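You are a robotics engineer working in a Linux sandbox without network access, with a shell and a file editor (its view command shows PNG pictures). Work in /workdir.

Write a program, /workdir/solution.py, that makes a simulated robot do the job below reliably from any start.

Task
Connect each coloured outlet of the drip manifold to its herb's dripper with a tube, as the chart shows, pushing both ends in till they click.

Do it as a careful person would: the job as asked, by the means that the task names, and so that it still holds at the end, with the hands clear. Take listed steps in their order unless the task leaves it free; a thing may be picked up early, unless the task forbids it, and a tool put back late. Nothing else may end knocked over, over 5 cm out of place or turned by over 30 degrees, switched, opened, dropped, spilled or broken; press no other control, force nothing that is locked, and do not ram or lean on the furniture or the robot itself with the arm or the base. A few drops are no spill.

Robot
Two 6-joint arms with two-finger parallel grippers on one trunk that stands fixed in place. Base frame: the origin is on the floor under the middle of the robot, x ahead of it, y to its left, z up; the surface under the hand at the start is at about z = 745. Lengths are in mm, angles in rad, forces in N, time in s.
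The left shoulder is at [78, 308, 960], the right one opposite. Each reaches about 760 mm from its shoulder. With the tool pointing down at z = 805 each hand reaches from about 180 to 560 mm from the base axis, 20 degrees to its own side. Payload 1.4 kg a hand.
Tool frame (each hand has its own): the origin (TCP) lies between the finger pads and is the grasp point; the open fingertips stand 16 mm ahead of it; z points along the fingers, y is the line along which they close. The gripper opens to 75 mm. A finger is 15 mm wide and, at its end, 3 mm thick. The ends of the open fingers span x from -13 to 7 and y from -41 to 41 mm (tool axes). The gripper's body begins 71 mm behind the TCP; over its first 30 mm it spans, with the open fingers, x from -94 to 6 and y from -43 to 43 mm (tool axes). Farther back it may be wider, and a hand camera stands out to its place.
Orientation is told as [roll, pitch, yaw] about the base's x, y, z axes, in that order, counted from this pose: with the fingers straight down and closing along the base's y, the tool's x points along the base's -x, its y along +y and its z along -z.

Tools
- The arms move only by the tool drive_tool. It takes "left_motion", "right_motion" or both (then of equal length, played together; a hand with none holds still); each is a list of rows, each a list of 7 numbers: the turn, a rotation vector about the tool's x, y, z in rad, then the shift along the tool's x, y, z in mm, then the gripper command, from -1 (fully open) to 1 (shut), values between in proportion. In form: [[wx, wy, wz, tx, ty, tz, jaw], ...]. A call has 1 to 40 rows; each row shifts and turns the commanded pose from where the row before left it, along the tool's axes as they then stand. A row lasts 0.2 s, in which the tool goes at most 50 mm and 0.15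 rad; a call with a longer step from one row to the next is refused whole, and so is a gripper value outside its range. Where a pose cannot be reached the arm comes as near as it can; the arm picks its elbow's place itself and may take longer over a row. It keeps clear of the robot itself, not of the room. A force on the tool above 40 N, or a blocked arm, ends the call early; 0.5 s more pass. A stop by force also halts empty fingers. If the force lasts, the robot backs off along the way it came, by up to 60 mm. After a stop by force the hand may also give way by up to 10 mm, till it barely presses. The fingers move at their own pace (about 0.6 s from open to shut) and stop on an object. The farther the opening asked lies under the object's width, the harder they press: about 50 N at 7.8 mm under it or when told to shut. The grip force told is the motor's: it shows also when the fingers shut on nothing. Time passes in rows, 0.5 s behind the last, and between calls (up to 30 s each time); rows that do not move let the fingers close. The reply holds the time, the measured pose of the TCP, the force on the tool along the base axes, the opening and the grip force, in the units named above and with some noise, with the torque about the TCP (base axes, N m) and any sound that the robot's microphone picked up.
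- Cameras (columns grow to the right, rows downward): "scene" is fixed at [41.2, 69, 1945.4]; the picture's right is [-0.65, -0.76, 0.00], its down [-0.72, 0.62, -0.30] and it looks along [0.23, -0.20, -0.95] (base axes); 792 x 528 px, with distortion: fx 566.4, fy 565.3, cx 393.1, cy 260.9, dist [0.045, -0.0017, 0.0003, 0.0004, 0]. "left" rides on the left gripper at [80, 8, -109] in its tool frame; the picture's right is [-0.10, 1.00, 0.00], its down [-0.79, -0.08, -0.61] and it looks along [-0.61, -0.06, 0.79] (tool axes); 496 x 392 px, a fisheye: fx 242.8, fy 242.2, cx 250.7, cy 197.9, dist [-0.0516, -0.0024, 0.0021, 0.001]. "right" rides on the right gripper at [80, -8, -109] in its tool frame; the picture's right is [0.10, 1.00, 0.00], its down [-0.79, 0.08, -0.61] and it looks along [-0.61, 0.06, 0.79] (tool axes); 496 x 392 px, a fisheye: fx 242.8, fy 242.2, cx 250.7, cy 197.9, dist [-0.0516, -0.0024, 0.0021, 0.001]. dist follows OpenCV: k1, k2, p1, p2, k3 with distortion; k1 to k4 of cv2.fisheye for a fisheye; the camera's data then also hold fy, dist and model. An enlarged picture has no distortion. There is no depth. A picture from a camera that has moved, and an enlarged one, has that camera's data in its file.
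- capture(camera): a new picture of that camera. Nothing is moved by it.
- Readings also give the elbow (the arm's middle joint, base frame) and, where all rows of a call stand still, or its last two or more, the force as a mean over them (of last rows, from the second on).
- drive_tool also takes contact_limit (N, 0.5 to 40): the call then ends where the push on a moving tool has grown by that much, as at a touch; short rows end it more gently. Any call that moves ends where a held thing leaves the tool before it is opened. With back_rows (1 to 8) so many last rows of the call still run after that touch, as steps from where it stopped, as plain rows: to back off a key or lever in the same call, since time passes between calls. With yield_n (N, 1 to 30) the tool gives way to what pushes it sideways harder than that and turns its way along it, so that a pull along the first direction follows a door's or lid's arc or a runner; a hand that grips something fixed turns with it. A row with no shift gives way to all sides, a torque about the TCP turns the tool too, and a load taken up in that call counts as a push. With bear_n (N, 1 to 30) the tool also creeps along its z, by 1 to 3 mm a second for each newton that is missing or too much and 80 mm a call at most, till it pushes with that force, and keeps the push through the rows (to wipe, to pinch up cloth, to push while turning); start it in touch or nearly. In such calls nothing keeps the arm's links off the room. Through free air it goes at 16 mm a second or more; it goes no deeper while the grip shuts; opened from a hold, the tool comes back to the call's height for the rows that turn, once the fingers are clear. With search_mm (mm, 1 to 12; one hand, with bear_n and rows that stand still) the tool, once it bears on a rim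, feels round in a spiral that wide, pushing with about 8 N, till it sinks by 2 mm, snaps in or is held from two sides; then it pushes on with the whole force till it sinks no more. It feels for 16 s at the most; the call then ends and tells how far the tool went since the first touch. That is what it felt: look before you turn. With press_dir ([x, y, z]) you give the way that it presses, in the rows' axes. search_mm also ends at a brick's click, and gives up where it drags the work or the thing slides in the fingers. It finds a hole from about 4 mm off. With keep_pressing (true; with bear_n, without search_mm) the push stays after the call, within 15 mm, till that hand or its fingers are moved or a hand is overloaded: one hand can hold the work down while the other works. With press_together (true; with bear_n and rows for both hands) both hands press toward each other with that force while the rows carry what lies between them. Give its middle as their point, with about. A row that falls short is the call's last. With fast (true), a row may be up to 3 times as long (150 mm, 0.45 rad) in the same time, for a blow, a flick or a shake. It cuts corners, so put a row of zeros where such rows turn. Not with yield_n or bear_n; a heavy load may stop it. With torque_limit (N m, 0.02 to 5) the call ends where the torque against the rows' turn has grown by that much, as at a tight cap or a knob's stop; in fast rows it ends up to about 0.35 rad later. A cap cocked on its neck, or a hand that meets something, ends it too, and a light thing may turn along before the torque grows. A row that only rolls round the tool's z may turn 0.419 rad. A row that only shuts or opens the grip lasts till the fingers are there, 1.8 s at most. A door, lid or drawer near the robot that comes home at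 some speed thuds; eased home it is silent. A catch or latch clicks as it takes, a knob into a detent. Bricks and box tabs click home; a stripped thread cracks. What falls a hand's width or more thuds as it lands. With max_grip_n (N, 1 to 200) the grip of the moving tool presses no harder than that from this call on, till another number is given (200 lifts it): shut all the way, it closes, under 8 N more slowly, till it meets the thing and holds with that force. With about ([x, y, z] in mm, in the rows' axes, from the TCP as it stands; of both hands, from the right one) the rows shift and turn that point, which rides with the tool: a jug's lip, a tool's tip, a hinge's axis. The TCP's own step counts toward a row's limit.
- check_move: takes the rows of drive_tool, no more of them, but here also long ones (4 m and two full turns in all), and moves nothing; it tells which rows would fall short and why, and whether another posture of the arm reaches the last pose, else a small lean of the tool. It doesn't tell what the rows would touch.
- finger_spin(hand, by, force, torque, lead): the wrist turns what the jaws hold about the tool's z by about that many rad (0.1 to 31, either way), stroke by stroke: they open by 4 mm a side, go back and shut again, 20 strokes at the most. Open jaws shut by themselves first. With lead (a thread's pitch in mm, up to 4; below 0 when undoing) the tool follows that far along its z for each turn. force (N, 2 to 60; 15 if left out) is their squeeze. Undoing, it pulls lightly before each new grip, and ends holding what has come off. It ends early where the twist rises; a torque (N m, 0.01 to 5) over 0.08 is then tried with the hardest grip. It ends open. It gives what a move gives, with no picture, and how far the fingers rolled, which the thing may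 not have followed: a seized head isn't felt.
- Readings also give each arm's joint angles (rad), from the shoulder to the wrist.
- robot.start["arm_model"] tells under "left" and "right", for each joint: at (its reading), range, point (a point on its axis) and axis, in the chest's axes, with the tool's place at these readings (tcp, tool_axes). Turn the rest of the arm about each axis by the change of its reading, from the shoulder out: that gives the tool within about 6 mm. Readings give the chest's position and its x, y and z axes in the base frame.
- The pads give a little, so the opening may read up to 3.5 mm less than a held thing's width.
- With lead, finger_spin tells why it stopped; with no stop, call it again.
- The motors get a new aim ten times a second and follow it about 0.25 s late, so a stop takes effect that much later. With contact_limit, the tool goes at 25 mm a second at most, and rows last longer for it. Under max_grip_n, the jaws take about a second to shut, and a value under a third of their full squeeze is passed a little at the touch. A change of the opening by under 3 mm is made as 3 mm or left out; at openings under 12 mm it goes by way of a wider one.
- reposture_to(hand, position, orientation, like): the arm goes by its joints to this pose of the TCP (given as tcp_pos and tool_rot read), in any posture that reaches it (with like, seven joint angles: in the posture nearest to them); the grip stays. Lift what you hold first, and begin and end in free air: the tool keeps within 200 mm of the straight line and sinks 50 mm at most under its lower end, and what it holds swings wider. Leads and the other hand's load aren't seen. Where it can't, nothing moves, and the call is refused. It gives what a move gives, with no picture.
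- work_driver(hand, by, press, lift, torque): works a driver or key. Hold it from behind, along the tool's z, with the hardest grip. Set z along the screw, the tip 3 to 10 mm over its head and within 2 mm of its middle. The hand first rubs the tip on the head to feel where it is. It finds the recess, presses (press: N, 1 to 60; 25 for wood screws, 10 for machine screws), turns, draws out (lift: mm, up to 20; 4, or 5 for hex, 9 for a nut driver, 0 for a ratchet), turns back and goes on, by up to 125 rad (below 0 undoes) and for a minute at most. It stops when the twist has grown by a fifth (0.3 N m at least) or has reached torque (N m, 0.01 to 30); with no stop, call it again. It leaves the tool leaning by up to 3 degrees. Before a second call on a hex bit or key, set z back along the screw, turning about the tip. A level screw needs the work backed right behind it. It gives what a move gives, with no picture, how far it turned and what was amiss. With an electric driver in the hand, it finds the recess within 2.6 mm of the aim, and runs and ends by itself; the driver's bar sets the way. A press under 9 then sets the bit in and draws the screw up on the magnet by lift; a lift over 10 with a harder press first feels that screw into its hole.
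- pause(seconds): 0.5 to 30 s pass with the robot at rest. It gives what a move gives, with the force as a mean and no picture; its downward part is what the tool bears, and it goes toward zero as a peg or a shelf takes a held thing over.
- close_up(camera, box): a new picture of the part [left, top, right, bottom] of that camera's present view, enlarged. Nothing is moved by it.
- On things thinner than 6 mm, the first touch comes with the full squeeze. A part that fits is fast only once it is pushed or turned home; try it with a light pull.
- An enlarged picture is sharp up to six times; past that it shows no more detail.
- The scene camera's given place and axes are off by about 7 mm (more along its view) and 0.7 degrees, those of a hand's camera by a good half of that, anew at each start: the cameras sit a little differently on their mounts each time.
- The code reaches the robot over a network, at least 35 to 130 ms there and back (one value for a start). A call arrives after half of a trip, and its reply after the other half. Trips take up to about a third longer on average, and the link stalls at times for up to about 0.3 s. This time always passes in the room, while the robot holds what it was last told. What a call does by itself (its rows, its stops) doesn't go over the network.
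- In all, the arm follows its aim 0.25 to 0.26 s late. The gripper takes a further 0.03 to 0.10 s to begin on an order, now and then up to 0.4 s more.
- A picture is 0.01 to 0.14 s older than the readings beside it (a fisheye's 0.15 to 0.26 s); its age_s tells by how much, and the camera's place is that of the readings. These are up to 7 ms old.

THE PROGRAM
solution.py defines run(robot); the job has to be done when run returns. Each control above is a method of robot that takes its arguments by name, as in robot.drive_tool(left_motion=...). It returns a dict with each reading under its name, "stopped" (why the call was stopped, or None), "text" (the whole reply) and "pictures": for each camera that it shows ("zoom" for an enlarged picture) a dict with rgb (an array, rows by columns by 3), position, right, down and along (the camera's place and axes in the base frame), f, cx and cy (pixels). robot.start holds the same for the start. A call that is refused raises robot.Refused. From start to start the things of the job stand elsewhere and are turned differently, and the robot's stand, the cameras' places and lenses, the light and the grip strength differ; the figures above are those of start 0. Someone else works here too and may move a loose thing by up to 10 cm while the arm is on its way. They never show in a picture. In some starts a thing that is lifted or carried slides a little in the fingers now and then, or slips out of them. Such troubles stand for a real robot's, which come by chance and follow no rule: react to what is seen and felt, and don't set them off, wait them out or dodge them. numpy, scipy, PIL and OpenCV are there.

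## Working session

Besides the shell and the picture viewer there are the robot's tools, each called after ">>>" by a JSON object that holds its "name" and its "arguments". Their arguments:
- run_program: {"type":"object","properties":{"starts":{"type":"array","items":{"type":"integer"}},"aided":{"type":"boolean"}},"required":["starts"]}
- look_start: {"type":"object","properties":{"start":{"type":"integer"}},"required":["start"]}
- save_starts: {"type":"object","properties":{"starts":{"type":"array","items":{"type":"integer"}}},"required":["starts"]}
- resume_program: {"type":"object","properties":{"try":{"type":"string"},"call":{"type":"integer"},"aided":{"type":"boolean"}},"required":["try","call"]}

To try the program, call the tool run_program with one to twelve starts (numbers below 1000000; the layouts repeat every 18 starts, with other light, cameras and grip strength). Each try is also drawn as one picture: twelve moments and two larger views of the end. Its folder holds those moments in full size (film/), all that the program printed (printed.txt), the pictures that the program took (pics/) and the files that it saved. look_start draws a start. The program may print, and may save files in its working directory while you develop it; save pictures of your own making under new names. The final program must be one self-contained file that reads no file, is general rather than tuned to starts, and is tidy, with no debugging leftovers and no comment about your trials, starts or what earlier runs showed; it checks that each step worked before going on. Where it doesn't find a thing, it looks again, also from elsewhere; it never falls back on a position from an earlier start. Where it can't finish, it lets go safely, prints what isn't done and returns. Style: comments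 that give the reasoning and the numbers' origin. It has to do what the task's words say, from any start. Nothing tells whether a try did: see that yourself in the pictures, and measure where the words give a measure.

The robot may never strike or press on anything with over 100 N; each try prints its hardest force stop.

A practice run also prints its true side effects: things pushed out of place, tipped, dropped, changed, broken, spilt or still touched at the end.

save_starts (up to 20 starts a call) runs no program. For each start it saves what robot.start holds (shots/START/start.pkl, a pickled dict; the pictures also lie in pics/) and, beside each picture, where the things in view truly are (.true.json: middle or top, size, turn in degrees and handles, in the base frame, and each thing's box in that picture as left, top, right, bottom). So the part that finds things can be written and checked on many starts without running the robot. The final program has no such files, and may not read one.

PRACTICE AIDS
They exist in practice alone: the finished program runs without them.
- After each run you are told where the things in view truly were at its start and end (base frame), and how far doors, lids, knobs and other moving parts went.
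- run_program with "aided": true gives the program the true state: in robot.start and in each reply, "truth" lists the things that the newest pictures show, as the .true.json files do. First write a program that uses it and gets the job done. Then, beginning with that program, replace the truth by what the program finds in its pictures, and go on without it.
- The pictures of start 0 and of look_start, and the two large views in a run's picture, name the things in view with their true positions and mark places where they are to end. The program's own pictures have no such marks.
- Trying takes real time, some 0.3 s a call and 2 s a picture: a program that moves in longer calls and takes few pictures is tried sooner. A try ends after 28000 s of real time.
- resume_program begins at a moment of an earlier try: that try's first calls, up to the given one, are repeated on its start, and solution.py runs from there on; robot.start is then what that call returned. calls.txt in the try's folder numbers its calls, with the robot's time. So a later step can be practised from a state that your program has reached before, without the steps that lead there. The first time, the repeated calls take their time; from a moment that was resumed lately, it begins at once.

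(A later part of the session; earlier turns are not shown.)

```bash
cd /workdir; cat src/f_arm.py src/g_room.py
```

```text
# ---------------------------------------------------------------- calibration

class Calibration:
    """Kalman filter for where the rig stands and for what each arm's readings miss.

    The readings come from the motors, so each joint has an unknown offset, the shoulder sags with reach, and the
    camera sits a little off its mount. Every picture of the rig tells the camera's true pose and so improves these.
    """
    PER_ARM = 13

    def __init__(self, rig):
        self.state = np.r_[rig.t, azimuth_of(rig.R[:, 0]), np.zeros(2 * self.PER_ARM)]
        # Doubts as the data sheet gives them: scene camera about 20 mm at the table, tool 2 to 6 degrees over six
        # joints, camera mount 4 mm and 0.4 degrees.
        arm = np.r_[[1.6 * DEG] * 6, [3.5] * 3, [0.4 * DEG] * 3, 0.15 * DEG]
        self.cover = np.diag(np.r_[15, 15, 1, 1.5 * DEG, arm, arm] ** 2)

    def own(self, hand):
        first = 4 + self.PER_ARM * HANDS.index(hand)
        return np.arange(first, first + self.PER_ARM)

    def rig(self, state=None):
        state = self.state if state is None else state
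        return Pose(state[:3], rot(UP * state[3]))

    def offsets(self, hand, q, state=None):
        own = (self.state if state is None else state)[self.own(hand)]
        reach = UPPER_ARM * np.sin(q[1]) + FOREARM * np.sin(q[1] + q[2])
        return own[:6] + np.eye(6)[1] * (own[12] + 0.1 * DEG) * (reach - 300) / 100

    def camera(self, arm, q, state=None):
        own = (self.state if state is None else state)[self.own(arm.hand)]
        tool = Pose(*arm.kin.pose(q + self.offsets(arm.hand, q, state)))
        return tool @ arm.mount.nudged(own[6:12], arm.mount.t)

    def mismatch(self, arm, q, seen, state):
        """The nudge about the camera that takes its modelled pose in the rig's frame to the seen one."""
        model = self.rig(state).inverse() @ self.camera(arm, q, state)
        return np.r_[seen.t - model.t, rotvec(seen.R @ model.R.T)]

    def rates(self, arm, q, seen, state):
        now, rates = self.mismatch(arm, q, seen, state), np.zeros((6, len(state)))
        for i in np.r_[0:4, self.own(arm.hand)]:
            rates[:, i] = (now - self.mismatch(arm, q, seen, state + 1e-4 * np.eye(len(state))[i])) / 1e-4
        return now, rates

    def doubt(self, arm):
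        """How far off (mm, degrees) the camera's present pose relative to the rig may be."""
        _, rates = self.rates(arm, arm.q, self.rig().inverse() @ self.camera(arm, arm.q), self.state)
        variance = np.diag(rates @ self.cover @ rates.T)
        return np.sqrt(variance[:3].max()) + 1.5, np.sqrt(variance[3:].max()) / DEG + 0.4

    def learn(self, arm, seen, information):
        """Takes in one sighting of the camera's pose in the rig's frame; an implausible one is refused."""
        # Play in the gears leaves about 1 mm and 0.25 degrees that no offset explains.
        noise = np.linalg.inv(spread(1., 0.25)) + np.linalg.inv(information + spread(30, 10))
        state = self.state
        for _ in range(3):
            miss, rates = self.rates(arm, arm.q, seen, state)
            miss = miss + rates @ (state - self.state)
            weight = np.linalg.inv(rates @ self.cover @ rates.T + noise)
            gain = self.cover @ rates.T @ weight
            state = self.state + gain @ miss
        if miss @ weight @ miss > 40:
            return False
        self.state, self.cover = state, self.cover - gain @ rates @ self.cover
        return True


# ---------------------------------------------------------------- moving an arm

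# Both measured from command against reading: how far friction holds a joint behind its command, and the torque
# (N mm) that a joint gives for each radian by which the command leads it.
FRICTION_LAG = np.array([0.1, 0.25, 0.22, 0.18, 0.2, 0.14]) * DEG
STIFFNESS = np.array([80., 80., 80., 12., 10., 10.]) * 1000
JAW_OPEN, JAW_SHUT = -1., 1.
PARKED = np.array([-1.45, -0.25, 1.75, 1.45, np.pi / 2, 0.])      # folded, hand high, turned out to its own side
FINGER_FRONT, FINGER_TIP = 5., 16.5          # the fingers' side toward the camera (x) and their ends (z)


class Trouble(Exception):
    """A step did not work; the caller decides whether to try again."""


def jaw_for(opening):
    return 1 - 2 * opening / 75


def finger_thickness(z):
    return np.interp(z, [-55, -42, -10, 16], [27, 24, 10, 3])


class Arm:
    """One arm and its camera. Poses given to it and told by it are true ones, by the calibration."""

    def __init__(self, robot, hand):
        self.robot, self.hand, self.kin = robot, hand, Kinematics(robot.start, hand)
        self.calibration, self.jaw, self.droop, self.adrift = None, JAW_OPEN, np.zeros(6), False
        self.take_readings(robot.start)
        self.aim = self.read
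        self.lens = View(robot.start['pictures'][hand])
        self.mount = self.read.inverse() @ Pose(self.lens.position, self.lens.axes)

    def take_readings(self, reply):
        tool = Rotation.from_euler('xyz', reply[self.hand + '_tool_rot']).as_matrix() @ tool_axes(0.)
        self.read = Pose(reply[self.hand + '_tcp_pos'], tool)
        q = self.kin.joints(self.read.t, self.read.R)
        self.q = np.array(reply[self.hand + '_joint angles'])[JOINTS] if q is None else q
        self.width, self.force = reply[self.hand + '_gripper_width'], np.array(reply[self.hand + '_wrist_force'])
        self.heard = str(reply.get('heard', ''))

    @property
    def pose(self):
        return Pose(*self.kin.pose(self.q + self.calibration.offsets(self.hand, self.q)))

    def joints_for(self, pose):
        """The readings at which the tool truly has this pose, or None."""
        q = self.kin.joints(pose.t, pose.R)
        return None if q is None else q - self.calibration.offsets(self.hand, q)

    def margin(self, pose):
        q = self.joints_for(pose)
        return -1. if q is None else self.kin.margin(q)

    def bracing(self, q, force, at):
        """How far each joint's command has to lead so that the point at (tool axes) pushes with this force.

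        The wrist is several times softer than the shoulder, so a command that merely lies deeper would push askew.
        """
        tcp, R, points, axes = self.kin.chain(q)
        return (axes * np.cross(tcp + R @ at - points, force)).sum(1) / STIFFNESS

    def give(self, direction, at):
        """How many mm the point at gives way for each newton in this direction."""
        return float(self.bracing(self.q, direction, at) ** 2 @ STIFFNESS)

    def rows(self, path):
        steps = [a.inverse() @ b for a, b in zip([self.aim] + path, path)]
        return [[float(x) for x in (*rotvec(s.R), *s.t, self.jaw)] for s in steps]

    def drive(self, path, **options):
        """Runs through these commanded poses, or raises Trouble if the arm is stopped or falls short."""
        for first in range(0, len(path), 40):
            part = path[first:first + 40]
            reply = self.robot.drive_tool(**{self.hand + '_motion': self.rows(part)}, **options)
            self.take_readings(reply)
            if reply['stopped'] or 'out of reach' in reply['text']:      # the robot goes on from where the tool is
                self.aim, self.droop = self.read, np.zeros(6)
                raise Trouble(reply['stopped'] or 'the arm fell short')
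            self.aim = part[-1]

    def path_through(self, stations, speed):
        """Commanded poses, at most speed mm apart, with the joints turning evenly from one station to the next."""
        first, path = self.kin.joints(self.aim.t, self.aim.R), []
        first = self.q if first is None else first
        for last in stations:
            at = lambda s: Pose(*self.kin.pose(first + s * (last - first)))
            probe = [at(s) for s in np.linspace(0, 1, 9)]
            steps = [a.inverse() @ b for a, b in zip(probe, probe[1:])]
            count = int(8.4 * max(max(norm(s.t) / speed, norm(rotvec(s.R)) / 0.14) for s in steps)) + 1
            path += [at(s) for s in np.arange(1, count + 1) / count]
            first = last
        return path + path[-1:]      # the last row lets the arm come to rest

    def move(self, *poses, speed=45., force=None, at=None, free=True):
        """Goes through these poses to the last, where it pushes with force, if that is given.

        Each joint is led by its friction lag. After a move through free air, what it still missed corrects the droop;
        only in part, since every move also has a random error of about 0.8 mm.
        """
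        targets = [self.joints_for(pose) for pose in poses]
        if any(q is None or self.kin.margin(q) < 0 for q in targets):
            raise Trouble('a pose is out of reach')
        way = targets[-1] - ([self.q] + targets)[-2]
        lead = np.sign(way) * FRICTION_LAG * (np.abs(way) > 0.06 * DEG)
        if force is not None:
            lead = lead + self.bracing(targets[-1], force, at)
        stations = [np.clip(q + self.droop + lead * (q is targets[-1]), self.kin.low + 0.005, self.kin.high - 0.005)
                    for q in targets]
        self.drive(self.path_through(stations, speed))
        if free and force is None:
            self.droop = np.clip(self.droop + 0.4 * (targets[-1] - self.q), -1.5 * DEG, 1.5 * DEG)

    def settle(self, pose, within, speed=20.):
        for _ in range(3):
            self.move(pose, speed=speed)
            if norm(self.pose.t - pose.t) < within:
                break

    def grip(self, jaw, **options):
        self.jaw = jaw
        self.drive([self.aim], **options)

    def true_view(self, picture):
        view = View(picture)
        told = Pose(*self.kin.pose(self.q)) @ self.mount
        true = self.calibration.camera(self, self.q) @ told.inverse() @ Pose(view.position, view.axes)
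        view.position, view.axes = true.t, true.R
        return view

    def look(self):
        return self.true_view(self.robot.capture(camera=self.hand)['pictures'][self.hand])

    def look_closely(self, points, border):
        """An enlarged picture of these points with border mm around them."""
        camera = self.calibration.camera(self, self.q)
        self.lens.position, self.lens.axes = camera.t, camera.R
        box = self.lens.box_around(points, border)
        return self.true_view(self.robot.close_up(camera=self.hand, box=box)['pictures']['zoom'])

    def sight_rig(self, view):
        """Finds the rig in this picture and learns from it. Returns the rig's pose in the picture's frame, or None."""
        found = locate_rig(view, self.calibration.rig(), *self.calibration.doubt(self), hidden=self.hides())
        if found is None:
            return None
        rig, _, information = found
        seen = rig.inverse() @ Pose(view.position, view.axes)
        if not self.calibration.learn(self, seen, information):
            return None
        camera = self.calibration.camera(self, self.q)
        view.position, view.axes = camera.t, camera.R
        return camera @ seen.inverse()

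    def hides(self):
        """A test of which points this hand's own fingers or body hide from its camera."""
        to_tool, half = self.pose.inverse(), self.width / 2

        def hidden(view, points):
            eye = to_tool(view.position)
            rays = to_tool(points) - eye
            share = (FINGER_FRONT - eye[0]) / np.minimum(rays[..., 0], -1e-6)      # where a ray passes the fingers
            y, z = np.abs(eye[1] + share * rays[..., 1]), eye[2] + share * rays[..., 2]
            return (z < -55) | ((z < FINGER_TIP) & (y > half - 0.5) & (y < half + finger_thickness(z)))
        return hidden


# ---------------------------------------------------------------- what the hand has to keep clear of

def hand_shape(opening):
    """Balls (centre in tool axes, radius) that outline the hand; its outline was measured in pictures."""
    front = np.linspace([7, 16], [6, -71], 8)
    back = np.array([[-8, 16], [-21, 3], [-34, -11], [-47, -24], [-60, -38], [-77, -46], [-94, -53], [-94, -71]])
    x, z = np.vstack([front, back, (front + back)[2:] / 2]).T
    fingers = [np.c_[x, side * (opening / 2 + finger_thickness(z)), z, 0 * z] for side in (-1, 1)]
    body = [[x, y, z, 0] for x in (6, -44, -94) for y in (-35, 0, 35) for z in (-71, -101)]
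    camera = [[20, 0, -108, 8], [40, 0, -108, 8], [60, 0, -110, 8], [86, 0, -122, 20]]
    wrist = [[-44, 0, -125, 35], [*WRIST, 40]]
    balls = np.vstack(fingers + [body, camera, wrist])
    return balls[:, :3], balls[:, 3]


def outside(*excess):
    """Distance to a box or cylinder from how far a point exceeds it in each of its directions; negative inside."""
    excess = np.array(np.broadcast_arrays(*excess))
    return np.linalg.norm(np.maximum(excess, 0), axis=0) + np.minimum(excess.max(0), 0)


def between(value, low, high):
    return np.maximum(low - value, value - high)


def body_distance(points):
    """Distance to the robot's base plate and the arms' columns, sized by where check_move stops the hand."""
    x, y, z = points.T
    plate = outside(x - 161, np.abs(y) - 441, between(z, 811, 857))
    columns = outside(np.hypot(x - 60, np.abs(y) - 300) - 52, between(z, 830, 985))
    return np.minimum(plate, columns)


def rig_distance(points, filled):
    """Distance of points in the rig's frame to manifold, sockets, plugged connectors, planter and plants."""
    x, y, z = points.T
    pipe = outside(np.hypot(x, z - 24) - np.where(np.abs(y) > 193, 17.5, 14.5), between(y, -232, 262))
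    feet = outside(np.abs(x) - 31, between(np.abs(y), 193, 215), z - 8)
    planter = outside(between(x, 76, 228), np.abs(y) - 269, z - 71)
    plants = outside(between(x, 170, 225), np.abs(y) - 255, z - 140)
    apart = np.hypot(x - SOCKETS[:, :1], y - SOCKETS[:, 1:2])
    sockets = outside(apart - 12.3, z - SOCKETS[:, 2:])
    plugs = outside(apart - BODY_RADIUS, z - SOCKETS[:, 2:] - BODY_LENGTH)[sorted(filled)]
    return np.min([pipe, feet, planter, plants, *sockets, *plugs], 0)


def arch(first, second):
    """Points along a tube that is plugged into both sockets, in the rig's frame: it leaves both straight up."""
    a, b = SOCKETS[[first, second]] + UP * BODY_LENGTH
    s = np.linspace(0, 1, 20)[:, None]
    rise = UP * (225 - 0.55 * norm(b - a))      # makes the curve as long as a tube
    return (1 - s) ** 3 * a + 3 * s * (1 - s) * ((1 - s) * (a + rise) + s * (b + rise)) + s ** 3 * b


def tightness(value, least, ample):
    """A cost: nothing from ample on, 1 at least, and prohibitive below that."""
    return np.inf if value < least else (max(ample - value, 0) / (ample - least)) ** 2


class Room:
    """What stands on the table, and what it costs an arm to take a pose among it."""

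    def __init__(self, calibration):
        self.calibration, self.filled, self.joined = calibration, set(), []

    def posture_cost(self, arm, q, opening):
        """Nearness of these joint readings to the joints' limits and the robot's own body."""
        cost = tightness(arm.kin.margin(q), 0.02, 0.2) if q is not None else np.inf
        if cost < np.inf:
            centres, radii = hand_shape(opening)
            tcp, R, joints, _ = arm.kin.chain(q)
            clear = body_distance(np.vstack([centres @ R.T + tcp, joints[3]])) - np.r_[radii, 40]
            cost += tightness(clear.min(), 1, 16)
        return cost

    def cost(self, arm, pose, opening):
        cost = self.posture_cost(arm, arm.joints_for(pose), opening)
        if cost < np.inf:
            centres, radii = hand_shape(opening)
            points = (self.calibration.rig().inverse() @ pose)(centres)
            cost += tightness((rig_distance(points, self.filled) - radii).min(), 0, 12)
            cost += tightness((points[:, 2] - radii)[centres[:, 2] < -20].min(), 6, 24)
            for pair in self.joined:      # a tube may be pushed aside, but it is better left alone
                apart = np.linalg.norm(arch(*pair)[:, None] - points, axis=2) - radii
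                cost += 0.1 * np.clip(1 - apart.min(1) / 20, 0, 1).sum()
        return cost
```

```bash
cd /workdir; cat src/h_plan.py src/i_steps.py
```

```text
# ---------------------------------------------------------------- choosing grasps and yaws

TIP = np.array([0., 0., SPIGOT_LENGTH])
PUSH_SLANT = 20 * DEG       # the push then points nearly at the wrist, and the camera stays high
MOST_PUSH = 36.             # covers the 25 N that the tightest fit takes, with joint friction; the arm stops at 40 N
HELD_WIDTH = 13.
# A tube that is plugged in at one end arches over and comes down about this far away, its free connector leaning
# so far from the vertical (outlet, dripper).
SPAN, LANDING_TILT = (238., 222.), (45 * DEG, 35 * DEG)


def tilt_of(connector):
    return angle_between(connector.z, -UP)


def grasp_pose(connector, roll, slant, opening):
    """The tool pose that takes the connector with this slant, the hand rolled about the connector's axis."""
    R = rot(connector.z * roll) @ tool_axes(azimuth_of(-connector.z), slant - tilt_of(connector))
    pose = Pose(connector([0, 0, -OVERHANG]) - R @ PINCH, R)
    lowest = pose(hand_shape(opening)[0])[:, 2].min()
    return Pose(pose.t + UP * max(0., TABLE - lowest), R)


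def best_grasp(room, arm, connector, rolls=np.arange(-60, 61, 15) * DEG):
    """The least cost at which this arm can take the connector, and the roll, slant and opening for it."""
    best, tilt = (np.inf, None), tilt_of(connector)
    slants = [s for s in np.arange(20, 93, 8) * DEG if -30 * DEG < s - tilt < 35 * DEG]
    for roll, slant, opening in itertools.product(rolls, slants, (34., 23.)):
        # A roll lifts one finger off a connector that lies flat; more slant has to be pivoted away later.
        cost = (roll * np.sin(tilt) ** 3 / (22 * DEG)) ** 2 + (roll / (80 * DEG)) ** 2 \
            + abs(slant - 28 * DEG) / (50 * DEG) + 0.3 * (opening < 30)
        if cost < best[0]:
            pose = grasp_pose(connector, roll, slant, opening)
            lifted_by = pose(PINCH)[2] - connector([0, 0, -OVERHANG])[2]
            cost += tightness(-lifted_by, -6, -3.5) + room.cost(arm, pose, opening)
            if cost < best[0]:
                cost += 0.3 * room.posture_cost(arm, arm.joints_for(Pose(pose.t + UP * 45, pose.R)), opening)
            if cost < best[0]:
                best = cost, (roll, slant, opening)
    return best


def plug_pose(top, yaw, held, height=-SPIGOT_LENGTH):
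    """The tool pose that holds the connector upright with its tip this high over a socket's top."""
    R = tool_axes(yaw, slant_of(held))
    R = turn_onto(R @ held.z, -UP) @ R
    return Pose(top + UP * height - R @ held(TIP), R)


def pivot_lean(slant):
    """The hand's lean for pivoting: the spigot starts at most 40 degrees off the vertical, or it would jam."""
    return float(np.clip(slant - 40 * DEG, PUSH_SLANT - 5 * DEG, 45 * DEG))


def plug_cost(room, arm, socket, yaw, slant, pivot_from=None):
    """The cost of pushing a connector home at this yaw and slant, and of first pivoting it there from another."""
    top, held = room.calibration.rig()(SOCKETS[socket]), held_as(slant)
    pose = plug_pose(top, yaw, held, -4.)      # any deeper, and the fingertips would count as near the socket itself
    cost = room.cost(arm, Pose(pose.t + UP * 4, pose.R), 26.)
    if cost < np.inf:
        q = arm.joints_for(pose)
        cost += 0.5 * room.posture_cost(arm, q + arm.bracing(q, -UP * MOST_PUSH, held(TIP)), HELD_WIDTH)
    if cost < np.inf and pivot_from is not None:
        R = tool_axes(yaw, pivot_lean(pivot_from))
        cost += 0.5 * room.cost(arm, Pose(top + 16 * heading(yaw) + 30 * UP - R @ PINCH, R), HELD_WIDTH)
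    return cost


def best_plugging(room, arm, socket, slant, tube_toward, leeway):
    """The least cost of plugging a connector held at this slant, with the yaw and the slant to do it at.

    The tube leaves the hand on the palm's side, so the yaw should lie within about leeway of where the tube goes.
    """
    best = (np.inf, None, None)
    ways = [(slant, None, max(0., slant - 30 * DEG) / (15 * DEG))] * (slant < 50 * DEG) \
        + [(PUSH_SLANT, slant, 0.7)] * (slant > PUSH_SLANT + 7 * DEG)
    for turn, (pushed_at, pivot_from, extra) in itertools.product(np.linspace(-2, 2, 17), ways):
        cost, yaw = extra + 0.6 * turn ** 2, tube_toward + turn * leeway
        if cost < best[0]:
            cost += plug_cost(room, arm, socket, yaw, pushed_at, pivot_from)
        if cost < best[0]:
            best = cost, yaw, pushed_at
    return best


def landing(room, socket, azimuth):
    """How the free connector comes to rest when the tube is laid from this socket toward the azimuth."""
    tilt = LANDING_TILT[socket >= COUNT]
    axis = np.sin(tilt) * heading(azimuth) - np.cos(tilt) * UP
    face = room.calibration.rig()(SOCKETS[socket]) + SPAN[socket >= COUNT] * heading(azimuth)
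    return placed([face[0], face[1], TABLE + resting_height(axis)], axis)


def lands_freely(room, connector):
    """On bare table, and not behind its front edge, which lies at least 110 mm before the manifold."""
    points = room.calibration.rig().inverse()(connector([[0, 0, 10], [0, 0, -15], [0, 0, -45]]))
    return points[0, 0] > -95 and rig_distance(points, room.filled).min() > 12


def best_laying(room, arms, pair):
    """For each arm that may start the tube: the least cost, the socket to fill first and where to lay the tube."""
    rig, best = room.calibration.rig(), {arm: (np.inf, None, None) for arm in arms}
    for first, second in (pair, pair[::-1]):
        back = azimuth_of(rig.R @ (SOCKETS[first] - SOCKETS[second]))
        finish = {arm: best_plugging(room, arm, second, 30 * DEG, back, 80 * DEG)[0] for arm in arms}
        azimuths = np.arange(-180, 180, 5) * DEG
        retake = np.full(len(azimuths), 5.)
        for i, azimuth in enumerate(azimuths):
            free_end = landing(room, first, azimuth)
            if lands_freely(room, free_end):
                for arm in [arm for arm in arms if finish[arm] < np.inf]:
                    cost = best_grasp(room, arm, free_end, np.arange(-60, 61, 30) * DEG)[0]
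                    retake[i] = min(retake[i], cost + 0.5 * finish[arm])
        # The tube comes down some degrees off where it is aimed, so the neighbouring azimuths count too.
        likely = sum(share * np.roll(retake, k - 2) for k, share in enumerate((0.1, 0.25, 0.3, 0.25, 0.1)))
        for i, arm in itertools.product(np.flatnonzero(retake < 5), arms):
            if likely[i] < best[arm][0]:
                cost = likely[i] + best_plugging(room, arm, first, 70 * DEG, azimuths[i], 20 * DEG)[0]
                if cost < best[arm][0]:
                    best[arm] = cost, first, azimuths[i]
    return best


# ---------------------------------------------------------------- the steps of the job

CLEAR_HEIGHT = TABLE + 250      # over the arches of plugged tubes
SWING_HEIGHT = TABLE + 340      # a tube held by one end then hangs clear of the table and the plants


def raised(pose, by):
    return Pose(pose.t + UP * by, pose.R)


class Steps:
    """Travelling, looking, taking and plugging."""

    def __init__(self, robot):
        self.robot, self.arms = robot, [Arm(robot, hand) for hand in HANDS]
        self.room, self.working = None, None

    @property
    def rig(self):
        return self.room.calibration.rig()

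    # ------------------------------------------------------------ travelling

    def above(self, arm, pose, height):
        """The pose lifted to about this height, its fingers tipped outward as far as the arm needs for that."""
        q = arm.joints_for(pose)
        if q is None:
            raise Trouble('a pose is out of reach')
        across, least = arm.kin.chain(q)[3][1], min(arm.kin.margin(q) - 0.01, 0.06)
        for lower, tip in itertools.product((0, 30, 60, 90), np.arange(0, 66, 6) * DEG):
            high = Pose([*pose.t[:2], max(height - lower, pose.t[2])], rot(-across * tip) @ pose.R)
            if arm.margin(high) > least and self.room.posture_cost(arm, arm.joints_for(high), 30.) < 1.5:
                return high
        return pose

    def travel(self, arm, goal, height=CLEAR_HEIGHT):
        """Up, over and down to the goal. The other arm is parked first."""
        if self.working not in (None, arm):
            self.park(self.working)
        self.working = arm
        near = norm((goal.t - arm.pose.t)[:2]) < 60 and norm(rotvec(goal.R.T @ arm.pose.R)) < 0.8
        arm.move(*([] if near else [self.above(arm, arm.pose, height), self.above(arm, goal, height)]), goal)

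    def park(self, arm):
        arm.move(self.above(arm, arm.pose, CLEAR_HEIGHT), Pose(*arm.kin.pose(PARKED)))
        self.working = None

    def viewpoint(self, arm, target, distance, yaw):
        """A pose near this yaw from which the camera sees the target beside the fingers, or None."""
        best = (np.inf, None)
        for turn, lean in itertools.product(np.arange(-100, 101, 20) * DEG, np.arange(-20, 41, 10) * DEG):
            cost = (turn / (60 * DEG)) ** 2 + ((lean + 10 * DEG) / (35 * DEG)) ** 2
            if cost < best[0]:
                R = tool_axes(yaw + turn, lean)
                pose = Pose(target - R @ (arm.mount.t + distance * unit([-0.2, 0, 1])), R)
                best = min(best, (cost + self.room.cost(arm, pose, 50.), pose), key=lambda option: option[0])
        return best[1]

    # ------------------------------------------------------------ taking a connector

    def connectors_in(self, view, tilts):
        """The connectors that rest on the table in this picture; those that are plugged in are left out."""
        plugs = [self.rig(SOCKETS[i] + UP * BODY_LENGTH / 2) for i in self.room.filled]
        spots = [spot for spot in teal_spots(view)
                 if all(norm(view.project(p) - spot) > 10 * view.pixels_per_mm(p) for p in plugs)]
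        found = []
        for connector, merit in sorted((connector_at(view, spot, tilts) for spot in spots), key=lambda f: -f[1]):
            if merit > 0.45 and all(norm(middle_of(connector) - middle_of(other)) > 11 for other in found):
                found.append(connector)
        return found

    def see_resting(self, arm, connector, views):
        views.append(arm.look_closely(connector([[0, 0, 10], [0, 0, -BODY_LENGTH]]), 16))
        connector, quality = refine_resting(views[-2:], connector)
        note('rest', views[-1], conn=connector, tool=arm.pose, w=arm.width); print(f'  rest q {quality:.2f} tilt {tilt_of(connector) / DEG:.0f} az {azimuth_of(connector.z) / DEG:.0f}', self.rig.inverse()(connector([0, 0, -10])), self.robot.near(connector.t))  #dbg
        if quality < 0.45:
            raise Trouble('the connector is not where it was seen')
        return connector

    def see_held(self, arm, guesses, also=()):
        """The connector in the hand, in tool axes, and the picture that shows it."""
        points = (arm.pose @ guesses[0])([TIP, [0, 0, -BODY_LENGTH]])
        view = arm.look_closely(np.vstack([points, *also]), 9)
        held, quality = refine_held(view, arm.pose, guesses, arm.hides())
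        c = arm.pose @ held; print(f'  held slant {slant_of(held) / DEG:.1f} lat {held.z[1] / DEG:.1f} face', held.t, f'q {quality:.2f} tilt {tilt_of(c) / DEG:.1f} w {arm.width}', self.robot.near(c.t))  #dbg
        if not also: note('held', view, conn=c, tool=arm.pose, w=arm.width)  #dbg
        if arm.width < 9 or quality < 0.4:
            raise Trouble('the connector is not in the hand')
        return held, view

    def take(self, arm, connector):
        """Picks up a connector that was seen a moment ago, and returns how it is held."""
        views = []
        for height in (60., 25.):
            grasp = best_grasp(self.room, arm, connector)[1]
            if grasp is None:
                raise Trouble('the connector cannot be reached')
            print('  grasp', np.array(grasp[:2]) / DEG, grasp[2])  #dbg
            arm.jaw = jaw_for(grasp[2])
            self.travel(arm, self.above(arm, grasp_pose(connector, *grasp), connector.t[2] + height))
            connector = self.see_resting(arm, connector, views)
        pose = grasp_pose(connector, *grasp)
        arm.settle(raised(pose, 14), 1.5)
        arm.move(raised(pose, -1), speed=8, free=False)
        print('  down', arm.pose.t - pose.t); note('down', arm.look_closely(connector.t, 35), conn=connector, tool=arm.pose, w=arm.width)  #dbg
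        arm.grip(JAW_SHUT, max_grip_n=200)
        expected = arm.pose.inverse() @ connector
        arm.move(self.above(arm, pose, pose.t[2] + 35), speed=15)
        slant = grasp[1]
        return self.see_held(arm, [placed(expected.t * [1, 0, 1], held_as(slant).z), held_as(slant + 8 * DEG), held_as(slant - 8 * DEG)])[0]

    # ------------------------------------------------------------ plugging

    def see_both(self, arm, socket, top, guesses):
        """The held connector and the socket's top from one picture, so that the camera's errors cancel."""
        held, view = self.see_held(arm, guesses, [top, top - UP * 14])
        rig = Pose(self.rig.t + top - self.rig(SOCKETS[socket]), self.rig.R)
        reaches = np.array([2.5, 1.5, 0.8, 0.5]) * view.pixels_per_mm(top)
        rig, quality, _ = fit_edges([view], rig_outline([socket], arm.hides()), rig, top, spread([1.5, 1.5, 0.7], 0.2), reaches)
        top = rig(SOCKETS[socket]) if quality > 0.3 else top
        note('both', view, conn=arm.pose @ held, rig=rig, tool=arm.pose, w=arm.width); print(f'     socket q {quality:.2f}', top - self.rig(SOCKETS[socket]), 'tip', tool_axes(azimuth_of(-arm.pose.R[:, 0])).T @ ((arm.pose @ held)(TIP) - top) * [-1, 1, -1])  #dbg
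        return held, top

    def pivot(self, arm, socket, top, yaw, held):
        """Turns the connector between the pads toward the fingers' line.

        With a light grip, the spigot's tip is held against the socket's side while the hand swings over it.
        """
        ahead, lean = heading(yaw), pivot_lean(slant_of(held))
        R, lever = tool_axes(yaw, lean), norm(held(TIP) - PINCH)
        rest = top + ahead * (SOCKET_SIZES[socket][0] + 1.5) - UP * 5.5
        at_tilt = lambda tilt: Pose(rest + lever * (np.sin(tilt) * ahead + np.cos(tilt) * UP) - R @ PINCH, R)
        first, last = slant_of(held) - lean, max(PUSH_SLANT - lean, -15 * DEG)
        start = Pose(rest + 4 * ahead - R @ held(TIP), R)
        arm.move(raised(start, 12), speed=15)
        arm.move(start, speed=8)
        arm.grip(JAW_SHUT, max_grip_n=3)
        push = 2.
        for share in (0.5, 1., 1., 1.):
            pose = at_tilt(first + share * (last - first))
            arm.move(pose, speed=6, force=-push * ahead, at=PINCH)
            short = (arm.pose(PINCH) - pose(PINCH)) @ ahead
            print(f'  pivot push {push:.1f} short {short:.1f} dz {(arm.pose(PINCH) - pose(PINCH))[2]:.1f} give {arm.give(ahead, PINCH):.1f}', arm.force, self.robot.grip)  #dbg
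            if share == 1 and short < 2:
                break
            push = float(np.clip(push + short / arm.give(ahead, PINCH), 0, 9))
        reached = lean + np.arcsin(np.clip((arm.pose(PINCH) - rest) @ ahead / lever, -1, 1))
        arm.grip(JAW_SHUT, max_grip_n=200)
        arm.move(Pose(arm.pose.t + 3 * ahead, R), Pose(arm.pose.t + 3 * ahead + 14 * UP, R), speed=10, free=False)
        overhang = lever - SPIGOT_LENGTH
        return self.see_both(arm, socket, top, [held_as(reached + d * DEG, overhang) for d in (0, 10, 22, -10)] + [held])

    def enter(self, arm, socket, top, yaw, held):
        """Sets the spigot into the hole with a light push; where it meets the rim instead, it aims anew."""
        arm.move(plug_pose(top, yaw, held, 7.), speed=15)
        held, top = self.see_both(arm, socket, top, [held])
        for _ in range(6):
            arm.settle(plug_pose(top, yaw, held, 3.), 1.2, speed=10)
            arm.move(plug_pose(top, yaw, held, -3.), speed=4, force=-UP * 5., at=held(TIP))
            held, top = self.see_both(arm, socket, top, [held])
            tip = (arm.pose @ held)(TIP) - top
            if tip[2] < -2 and norm(tip[:2]) < 3:
                return held, top
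            arm.move(raised(arm.pose, 5), speed=10, free=False)
        raise Trouble('the spigot does not find the hole')

    def press(self, arm, yaw, held):
        """Pushes straight down, harder step by step, till the click is heard."""
        clicked = False
        for force in (14., 22., 29., MOST_PUSH):
            pose = plug_pose((arm.pose @ held)(TIP), yaw, held, 0.)
            arm.move(pose, speed=10, force=-UP * force, at=held(TIP))
            clicked = 'snap' in arm.heard or 'click' in arm.heard
            print('  press', force, arm.force, self.robot.near(arm.pose.t))  #dbg
            if clicked:
                break
        return clicked

    def plug(self, arm, socket, yaw, slant, held):
        """From a little above the socket to the click, and then the hand lets go and backs off."""
        view = arm.look()
        r = arm.sight_rig(view)
        note('rig', view, rig=r)  #dbg
        held, top = self.see_both(arm, socket, self.rig(SOCKETS[socket]), [held])
        for _ in range(3):
            if slant_of(held) > slant + 9 * DEG:
                held, top = self.pivot(arm, socket, top, yaw, held)
        held, top = self.enter(arm, socket, top, yaw, held)
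        entered = Pose(top, np.eye(3)), arm.pose
        clicked = self.press(arm, yaw, held)
        seated = plug_pose(top, yaw, held)
        arm.move(Pose([*entered[1].t[:2], seated.t[2]], entered[1].R), speed=12, force=-UP * 2., at=held(TIP))
        held, top = self.see_both(arm, socket, top, [held])
        if not clicked:
            raise Trouble('no click')
        self.room.filled.add(socket)
        arm.grip(jaw_for(26))
        arm.move(self.above(arm, arm.pose, arm.pose.t[2] + 60), speed=15)

    def over_socket(self, socket, yaw, slant, held):
        """Where the hand waits before it plugs or pivots."""
        top = self.rig(SOCKETS[socket])
        if slant_of(held) <= slant + 9 * DEG:
            return plug_pose(top, yaw, held, 14.)
        R = tool_axes(yaw, pivot_lean(slant_of(held)))
        return Pose(top + 18 * heading(yaw) + 14 * UP - R @ held(TIP), R)

    def lay(self, arm, socket, azimuth, held):
        """Carries a loose tube to the socket and lets its hanging end down toward the azimuth."""
        _, yaw, slant = best_plugging(self.room, arm, socket, slant_of(held), azimuth, 20 * DEG)
        if yaw is None:
            raise Trouble('the socket cannot be reached')
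        goal = self.over_socket(socket, yaw, slant, held)
        options = [Pose(goal.t + out * heading(azimuth) + 55 * UP, tool_axes(yaw + share * wrap(azimuth - yaw), 20 * DEG))
                   for out in (90, 60, 30) for share in (1., 0.66, 0.33, 0.)]
        outside_pose = next((pose for pose in options if self.room.cost(arm, pose, HELD_WIDTH) < 3), raised(goal, 30))
        print(f'  lay az {azimuth / DEG:.0f} yaw {yaw / DEG:.0f} lay yaw {azimuth_of(-outside_pose.R[:, 0]) / DEG:.0f}')  #dbg
        high = self.above(arm, outside_pose, SWING_HEIGHT)
        arm.move(self.above(arm, arm.pose, SWING_HEIGHT), high, speed=30)
        self.robot.film()  #dbg
        arm.move(outside_pose, raised(goal, 15), goal, speed=20)
        self.robot.film()  #dbg
        return yaw, slant

    def bring(self, arm, first, socket, held):
        """Carries the free end of a plugged tube over to its other socket, within the tube's length."""
        anchor = self.rig(SOCKETS[first])
        back = azimuth_of(anchor - self.rig(SOCKETS[socket]))
        _, yaw, slant = best_plugging(self.room, arm, socket, slant_of(held), back, 80 * DEG)
        if yaw is None:
            raise Trouble('the socket cannot be reached')
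        goal, start = self.over_socket(socket, yaw, slant, held), arm.pose
        print(f'  bring yaw {yaw / DEG:.0f} slant {slant / DEG:.0f}')  #dbg
        height = anchor[2] + 135
        stations = []
        for pose in (start, goal):
            out = (pose.t - anchor) * [1, 1, 0]
            nearer = Pose(pose.t - unit(out) * max(0., norm(out) - 165), pose.R)
            stations.append(self.above(arm, nearer if arm.margin(nearer) > 0.02 else pose, height))
        arm.move(*stations, goal, speed=25)
        self.robot.film()  #dbg
        return yaw, slant
```

```bash
cd /workdir; cat src/z_dbg.py exp.py dev.py sn.py mk.sh; cat runs/023_start6/printed.txt | cut -c1-260
```

```text
import pickle, time as _time
np.set_printoptions(precision=1, suppress=True, linewidth=200)
LOG = []; NOTES = []
class Spy:
    def __init__(s, robot, pics=False):
        s._r = robot; s.start = robot.start; s.Refused = robot.Refused; s._pics = pics; s.truth = []; s.n = 0; s.t = 0; s.box = None; s.grip = None
        LOG.append(('start', {}, dict(robot.start)))
    def __getattr__(s, name):
        def f(**k):
            r = getattr(s._r, name)(**k); s.n += 1; s.t = r.get('time', s.t)
            if 'truth' in r: s.truth = r['truth']
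            if 'left_gripper_force' in r: s.grip = (r['left_gripper_force'], r['right_gripper_force'])
            LOG.append((name, k, {a: b for a, b in r.items() if s._pics or a != 'pictures'}))
            odd = [f'{a}={b}' for a, b in r.items() if (a == 'stopped' and b) or not (a.startswith(('left_', 'right_', 'chest')) or a in ('stopped', 'text', 'pictures', 'time', 'truth') or 'allow a turn' in a)]
            odd = [o for o in odd if not o.startswith(('taken', 'stopped in row')) and 'times; it has' not in o]
            if odd and name != 'check_move': print('     #', s.n, str(odd)[:260])
            return r
        return f
    def film(s):
        if s.box: note('scene', View(s.close_up(camera='scene', box=s.box)['pictures']['zoom']))
    def near(s, p):
        c = [t for t in s.truth if 'conn' in t['name']]
        if not c: return None
        t = min(c, key=lambda t: norm(np.array(t['centre']) - p)); return t['centre'], t.get('yaw'), t.get('tilt')
def note(tag, view, **k):
    d = dict(view.__dict__); d.pop('soft'); d['rgb'] = cv2.imencode('.png', view.rgb)[1]
    NOTES.append((tag, len(LOG) - 1, d, {a: ((b.t, b.R) if isinstance(b, Pose) else b) for a, b in k.items()}))
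def save_log():
    pickle.dump(LOG, open('log.pkl', 'wb')); pickle.dump(NOTES, open('notes.pkl', 'wb'))
M=[1,0,4,2,3,6,5]
def run(robot):
    robot=Spy(robot)
    try:
        J=Steps(robot)
        for a in J.arms: a.drive(a.path_through([PARKED],45))
        scene=View(robot.capture(camera='scene')['pictures']['scene']); rig,score=search_rig(scene); print('rig',rig.t,score)
        cal=Calibration(rig); J.room=room=Room(cal); robot.box=scene.box_around(rig([50,0,80]),400)
        for a in J.arms: a.calibration=cal
        loose=[]
        def look_zone(a,s):
            J.travel(a,J.viewpoint(a,J.rig([-10,s*335,0]),270,0)); v=a.look(); r=a.sight_rig(v); note('zone',v,rig=r)
            return [c for c in J.connectors_in(v,[90*DEG]) if c.z[0]<-0.3 and J.rig.inverse()(c.t)[1]*s>230]
        for a in J.arms:
            s=1 if a.hand=='left' else -1
            for y,x,z,yaw,lean in ((110,60,205,0,5),(170,20,130,-100,10),(-60,70,175,50,30),(150,0,120,0,-25),(100,20,140,80,20)):
                for back in np.arange(0,400,25):
                    P=Pose(cal.rig()([x,s*(y+back),z]),tool_axes(s*yaw*DEG,lean*DEG))
                    if room.cost(a,P,75)<0.5: break
                else: continue
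                J.travel(a,P,TABLE+200); v=a.look(); r=a.sight_rig(v)
            loose+=look_zone(a,s)
        print('rig',cal.state[:3],[J.rig.inverse()(c.t)[:2] for c in loose])
        for o,force_first in ((4,None),(3,None),(2,None)):
            pair=(o,7+M[o]); B=best_laying(room,J.arms,pair)
            opts=[(B[a][0]+best_grasp(room,a,c)[0]+abs(J.rig.inverse()(c.t)[1])/200,a,i) for a in J.arms for i,c in enumerate(loose)]
            cost,a,i=min(opts,key=lambda x:x[0]); _,first,az=B[a]; second=sum(pair)-first; c=loose.pop(i)
            print('TUBE',o,a.hand,first,round(az/DEG),round(cost,1),robot.n)
            held=J.take(a,c); yaw,slant=J.lay(a,first,az,held); J.plug(a,first,yaw,slant,held); robot.film()
            e=landing(room,first,az); back=azimuth_of(J.rig.R@(SOCKETS[first]-SOCKETS[second]))
            a=min(J.arms,key=lambda a:best_grasp(room,a,e)[0]+best_plugging(room,a,second,30*DEG,back,80*DEG)[0]); print(' E2',a.hand,robot.n)
            J.travel(a,J.viewpoint(a,e.t,250,az+np.pi)); v=a.look(); r=a.sight_rig(v)
            c=min(J.connectors_in(v,np.arange(20,91,10)*DEG),key=lambda c:norm(c.t-e.t)+60*angle_between(c.z,e.z)); note('e2',v,conn=c,rig=r)
            d=c.t-J.rig(SOCKETS[first]); print('  landed',round(norm(d[:2])),round(azimuth_of(d)/DEG),round(tilt_of(c)/DEG),round(azimuth_of(c.z)/DEG))
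            held=J.take(a,c); yaw,slant=J.bring(a,first,second,held); J.plug(a,second,yaw,slant,held); room.joined.append(pair); robot.film()
    finally: save_log()
import sys,glob,json,pickle,time,os
for _f in sorted(glob.glob('/workdir/src/[a-y]_*.py')): exec(compile(open(_f).read(),_f,'exec'))
np.set_printoptions(precision=2, suppress=True, linewidth=170)
from mont import mont
def start(s): return pickle.load(open(f'/workdir/shots/{s}/start.pkl','rb'))
def rundir(r):
    if r=='last': return sorted(glob.glob('/workdir/runs/*'))[-1]
    r=str(r); a,_,b=r.partition(':'); return sorted(glob.glob(f'/workdir/runs/{int(a):03d}_start{b or chr(42)}'))[0]
def loadpic(f):
    c=json.load(open(f[:-4]+'.json'))
    for k in ('position','right','down','along','dist'):
        if k in c: c[k]=np.array(c[k],float)
    c['rgb']=np.array(Image.open(f).convert('RGB')); return c
def pic(r,n,cam=''): return loadpic(glob.glob(f'{rundir(r)}/pics/{n:03d}_{cam}*.png')[0])
def truth(s):
    C={}
    for f in glob.glob(f'/workdir/shots/{s}/pics/*.true.json'):
        for t in json.load(open(f))['things']:
            if t['name']=='tube connector': C[tuple(t['centre'])]=t['yaw']
    return C
def log(r): return pickle.load(open(rundir(r)+'/log.pkl','rb'))
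def rpy2R(r): return Rotation.from_euler('xyz', r).as_matrix() @ np.diag([-1.,1,-1])
def draw(v, things, s=2):
    im = cv2.resize(v.rgb, None, fx=s, fy=s, interpolation=cv2.INTER_CUBIC)
    for X, col in things:
        for u in v.project(X).reshape(-1,2):
            if np.all(np.abs(u)<3000): cv2.circle(im, (int(round((u[0] + .5) * s * 4 - 2)), int(round((u[1] + .5) * s * 4 - 2))), 4, col, -1, cv2.LINE_AA, 2)
    return im
def notes(r):
    out=[]
    for tag,n,d,k in pickle.load(open(rundir(r)+'/notes.pkl','rb')):
        v=View.__new__(View); v.__dict__=dict(d); v.rgb=cv2.imdecode(d['rgb'],1); v.soft=cv2.GaussianBlur(v.rgb.astype(np.float32),(0,0),0.7)
        out.append((tag,n,v,{a:(Pose(*b) if isinstance(b,tuple) and len(b)==2 and np.shape(b[1])==(3,3) else b) for a,b in k.items()}))
    return out
def show_note(nt,s=1):
    tag,n,v,k=nt; th=[]
    if k.get('conn') is not None: th+=[(g[0][g[2]>0],(255,0,255)) for g in connector_outline()(v,k['conn'])]+[(k['conn']([[0,0,10]]),(255,255,0))]
    if k.get('rig') is not None: X=rig_outline(range(14))(v,k['rig'])[0][0]; th.append((X[v.shows(X)],(0,255,0)))
    if k.get('tool') is not None: th.append((k['tool']([[5,sg*k.get('w',13)/2,z] for sg in(-1,1) for z in(16,8,0)]),(255,128,0)))
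    im=draw(v,th,s); cv2.putText(im,f'{n} {tag}',(4,22),0,0.8,(255,255,0),2); return im
# python sn.py RUN COLS WIDTH [tag | a-b | n ...]
exec(open('/workdir/dev.py').read())
N=notes(sys.argv[1]); sel=sys.argv[4:]
def want(nt):
    for s in sel:
        if s.isdigit():
            if nt[1]==int(s): return True
        elif s[0].isdigit() and '-' in s:
            a,b=map(int,s.split('-'))
            if a<=nt[1]<=b: return True
        elif s==nt[0]: return True
    return not sel
mont([show_note(n) for n in N if want(n)],'/workdir/v/a.png',int(sys.argv[2]),int(sys.argv[3]))
cd /workdir; cat src/[a-y]_*.py src/z_dbg.py exp.py > solution.py; python -m py_compile solution.py
rig [384.  42. 745.] 1.7097354938098461
rig [371.7  51.7 745.7] [array([-73.9, 313.9]), array([-66.5, 422.5]), array([-88.6, 369.1]), array([-28.1, 377.4]), array([  10.7, -374. ]), array([   3.7, -277.9]), array([ -32.5, -464. ])]
TUBE 4 left 4 -95 4.0 28
  grasp [ 0. 68.] 34.0
  rest q 0.76 tilt 90 az -179 [-62.8 311.7   4.8] ([318.0, 360.0, 752.0], -89.0, 90)
  grasp [ 0. 76.] 34.0
  rest q 0.45 tilt 92 az -179 [-62.8 312.    8. ] ([318.0, 360.0, 752.0], -89.0, 90)
  down [0.2 0.4 0.8]
  held slant 73.7 lat 0.7 face [12.2  0.3 15.7] q 0.75 tilt 89.6 w 12.9 ([318.0, 363.0, 786.0], -89.0, 90)
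  lay az -95 yaw -95 lay yaw -95
  held slant 74.8 lat 0.4 face [10.9  0.3 16.5] q 0.62 tilt 41.5 w 12.9 ([377.0, -32.0, 823.0], 180.0, 42)
     socket q 0.35 [-0.3 -2.7 -0.6] tip [15.4 -1.2 12.8]
  pivot push 2.0 short 3.7 dz -1.3 give 4.9 [ 1.1 -3.7  0.4] (4.9, 0.1)
  pivot push 2.7 short 3.4 dz 1.0 give 4.8 [ 1.7 -4.2 -0.8] (4.3, 0.1)
  pivot push 3.5 short 2.3 dz 1.1 give 4.8 [ 0.8 -4.  -0.2] (4.4, 0.0)
  pivot push 3.9 short 1.2 dz 0.7 give 4.8 [-2.3 -1.2  1.1] (4.1, 0.1)
  held slant 28.1 lat -0.3 face [ 5.2  0.1 23.1] q 0.84 tilt 7.1 w 12.9 ([380.0, -19.0, 821.0], -176.0, 7)
     socket q 0.33 [-1.6 -4.2 -1.3] tip [15.7  0.7  7.7]
  held slant 29.6 lat 0.2 face [ 5.3  1.1 23.5] q 0.82 tilt 1.5 w 12.9 ([381.0, -6.0, 824.0], -176.0, 1)
     socket q 0.93 [-0.8 -4.7  0.8] tip [-0.5  1.4  6.6]
  held slant 29.9 lat -0.6 face [ 6.   0.4 21.5] q 0.70 tilt 1.1 w 12.9 ([380.0, -6.0, 814.0], -176.0, 1)
     socket q 0.86 [-1.6 -3.9  0.3] tip [-2.2 -0.3 -2. ]
  press 14.0 [ 0.8 -0.4 13.3] ([380.0, -6.0, 811.0], -176.0, 2)
     # 62 ['heard=snap']
  press 22.0 [ 2.1 -3.3 18.1] ([380.0, -6.0, 807.0], -176.0, 2)
  held slant 30.8 lat -0.1 face [ 5.1  0.3 22.9] q 0.64 tilt 1.6 w 12.9 ([380.0, -6.0, 807.0], -176.0, 1)
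     socket q 0.80 [-1.6 -4.6  0.9] tip [-1.1 -0.1 -9.8]
 E2 right 67
  landed 253 -97 40 -100
  grasp [ 0. 28.] 34.0
  rest q 0.82 tilt 56 az -96 [ -27.7 -299.4   10.7] ([352.0, -247.0, 757.0], 168.0, 55)
  grasp [ 0. 44.] 34.0
  rest q 0.51 tilt 56 az -96 [ -27.8 -299.4   10.6] ([351.0, -252.0, 756.0], 170.0, 66)
  down [-0.6 -0.4 -0.5]
  held slant 68.3 lat 0.4 face [17.2  0.2 15.8] q 0.91 tilt 80.2 w 12.6 ([352.0, -253.0, 790.0], 170.0, 73)
  bring yaw -312 slant 20
  held slant 68.4 lat 0.4 face [18.3  0.7 13.8] q 0.74 tilt 40.0 w 12.6 ([506.0, 69.0, 875.0], 127.0, 33)
     socket q 0.88 [ 0.7  3.4 -3.4] tip [13.  -3.2 17.4]
  pivot push 2.0 short 1.2 dz -3.1 give 5.4 [ 2.8  2.6 -1.1] (0.1, 5.5)
  pivot push 2.2 short 8.3 dz -0.6 give 5.4 [4.3 4.  0.2] (0.0, 5.5)
  pivot push 3.8 short 5.2 dz -0.5 give 5.4 [ 2.4  3.2 -1.6] (0.0, 5.7)
  pivot push 4.7 short 2.2 dz 0.2 give 5.5 [ 0.5  2.9 -0.7] (0.1, 5.5)
  held slant 37.4 lat 0.4 face [11.4  0.4 22.3] q 0.61 tilt 8.7 w 12.9 ([488.0, 65.0, 878.0], 130.0, 6)
     socket q 0.92 [ 2.1  2.4 -3.9] tip [ 7.7  7.6 15.9]
Traceback (most recent call last):
  File "solution.py", line 1382, in run
    held=J.take(a,c); yaw,slant=J.bring(a,first,second,held); J.plug(a,second,yaw,slant,held); room.joined.append(pair); robot.film()
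                                                              ~~~~~~^^^^^^^^^^^^^^^^^^^^^^^^^
  File "solution.py", line 1262, in plug
    held, top = self.pivot(arm, socket, top, yaw, held)
                ~~~~~~~~~~^^^^^^^^^^^^^^^^^^^^^^^^^^^^^
  File "solution.py", line 1210, in pivot
    arm.move(raised(start, 12), speed=15)
    ~~~~~~~~^^^^^^^^^^^^^^^^^^^^^^^^^^^^^
  File "solution.py", line 801, in move
    raise Trouble('a pose is out of reach')
<run_path>.Trouble: a pose is out of reach
```

```bash
cd /workdir; python sn.py 23 4 400 && ls runs/023_start6 runs/023_start6/film
```

```text
runs/023_start6:
calls.txt
film
film.png
log.pkl
notes.pkl
pics
printed.txt
solution.py

runs/023_start6/film:
00_0s.png
01_8s.png
02_24s.png
03_40s.png
04_56s.png
05_74s.png
06_85s.png
07_99s.png
08_111s.png
09_130s.png
10_149s.png
11_161s.png
```

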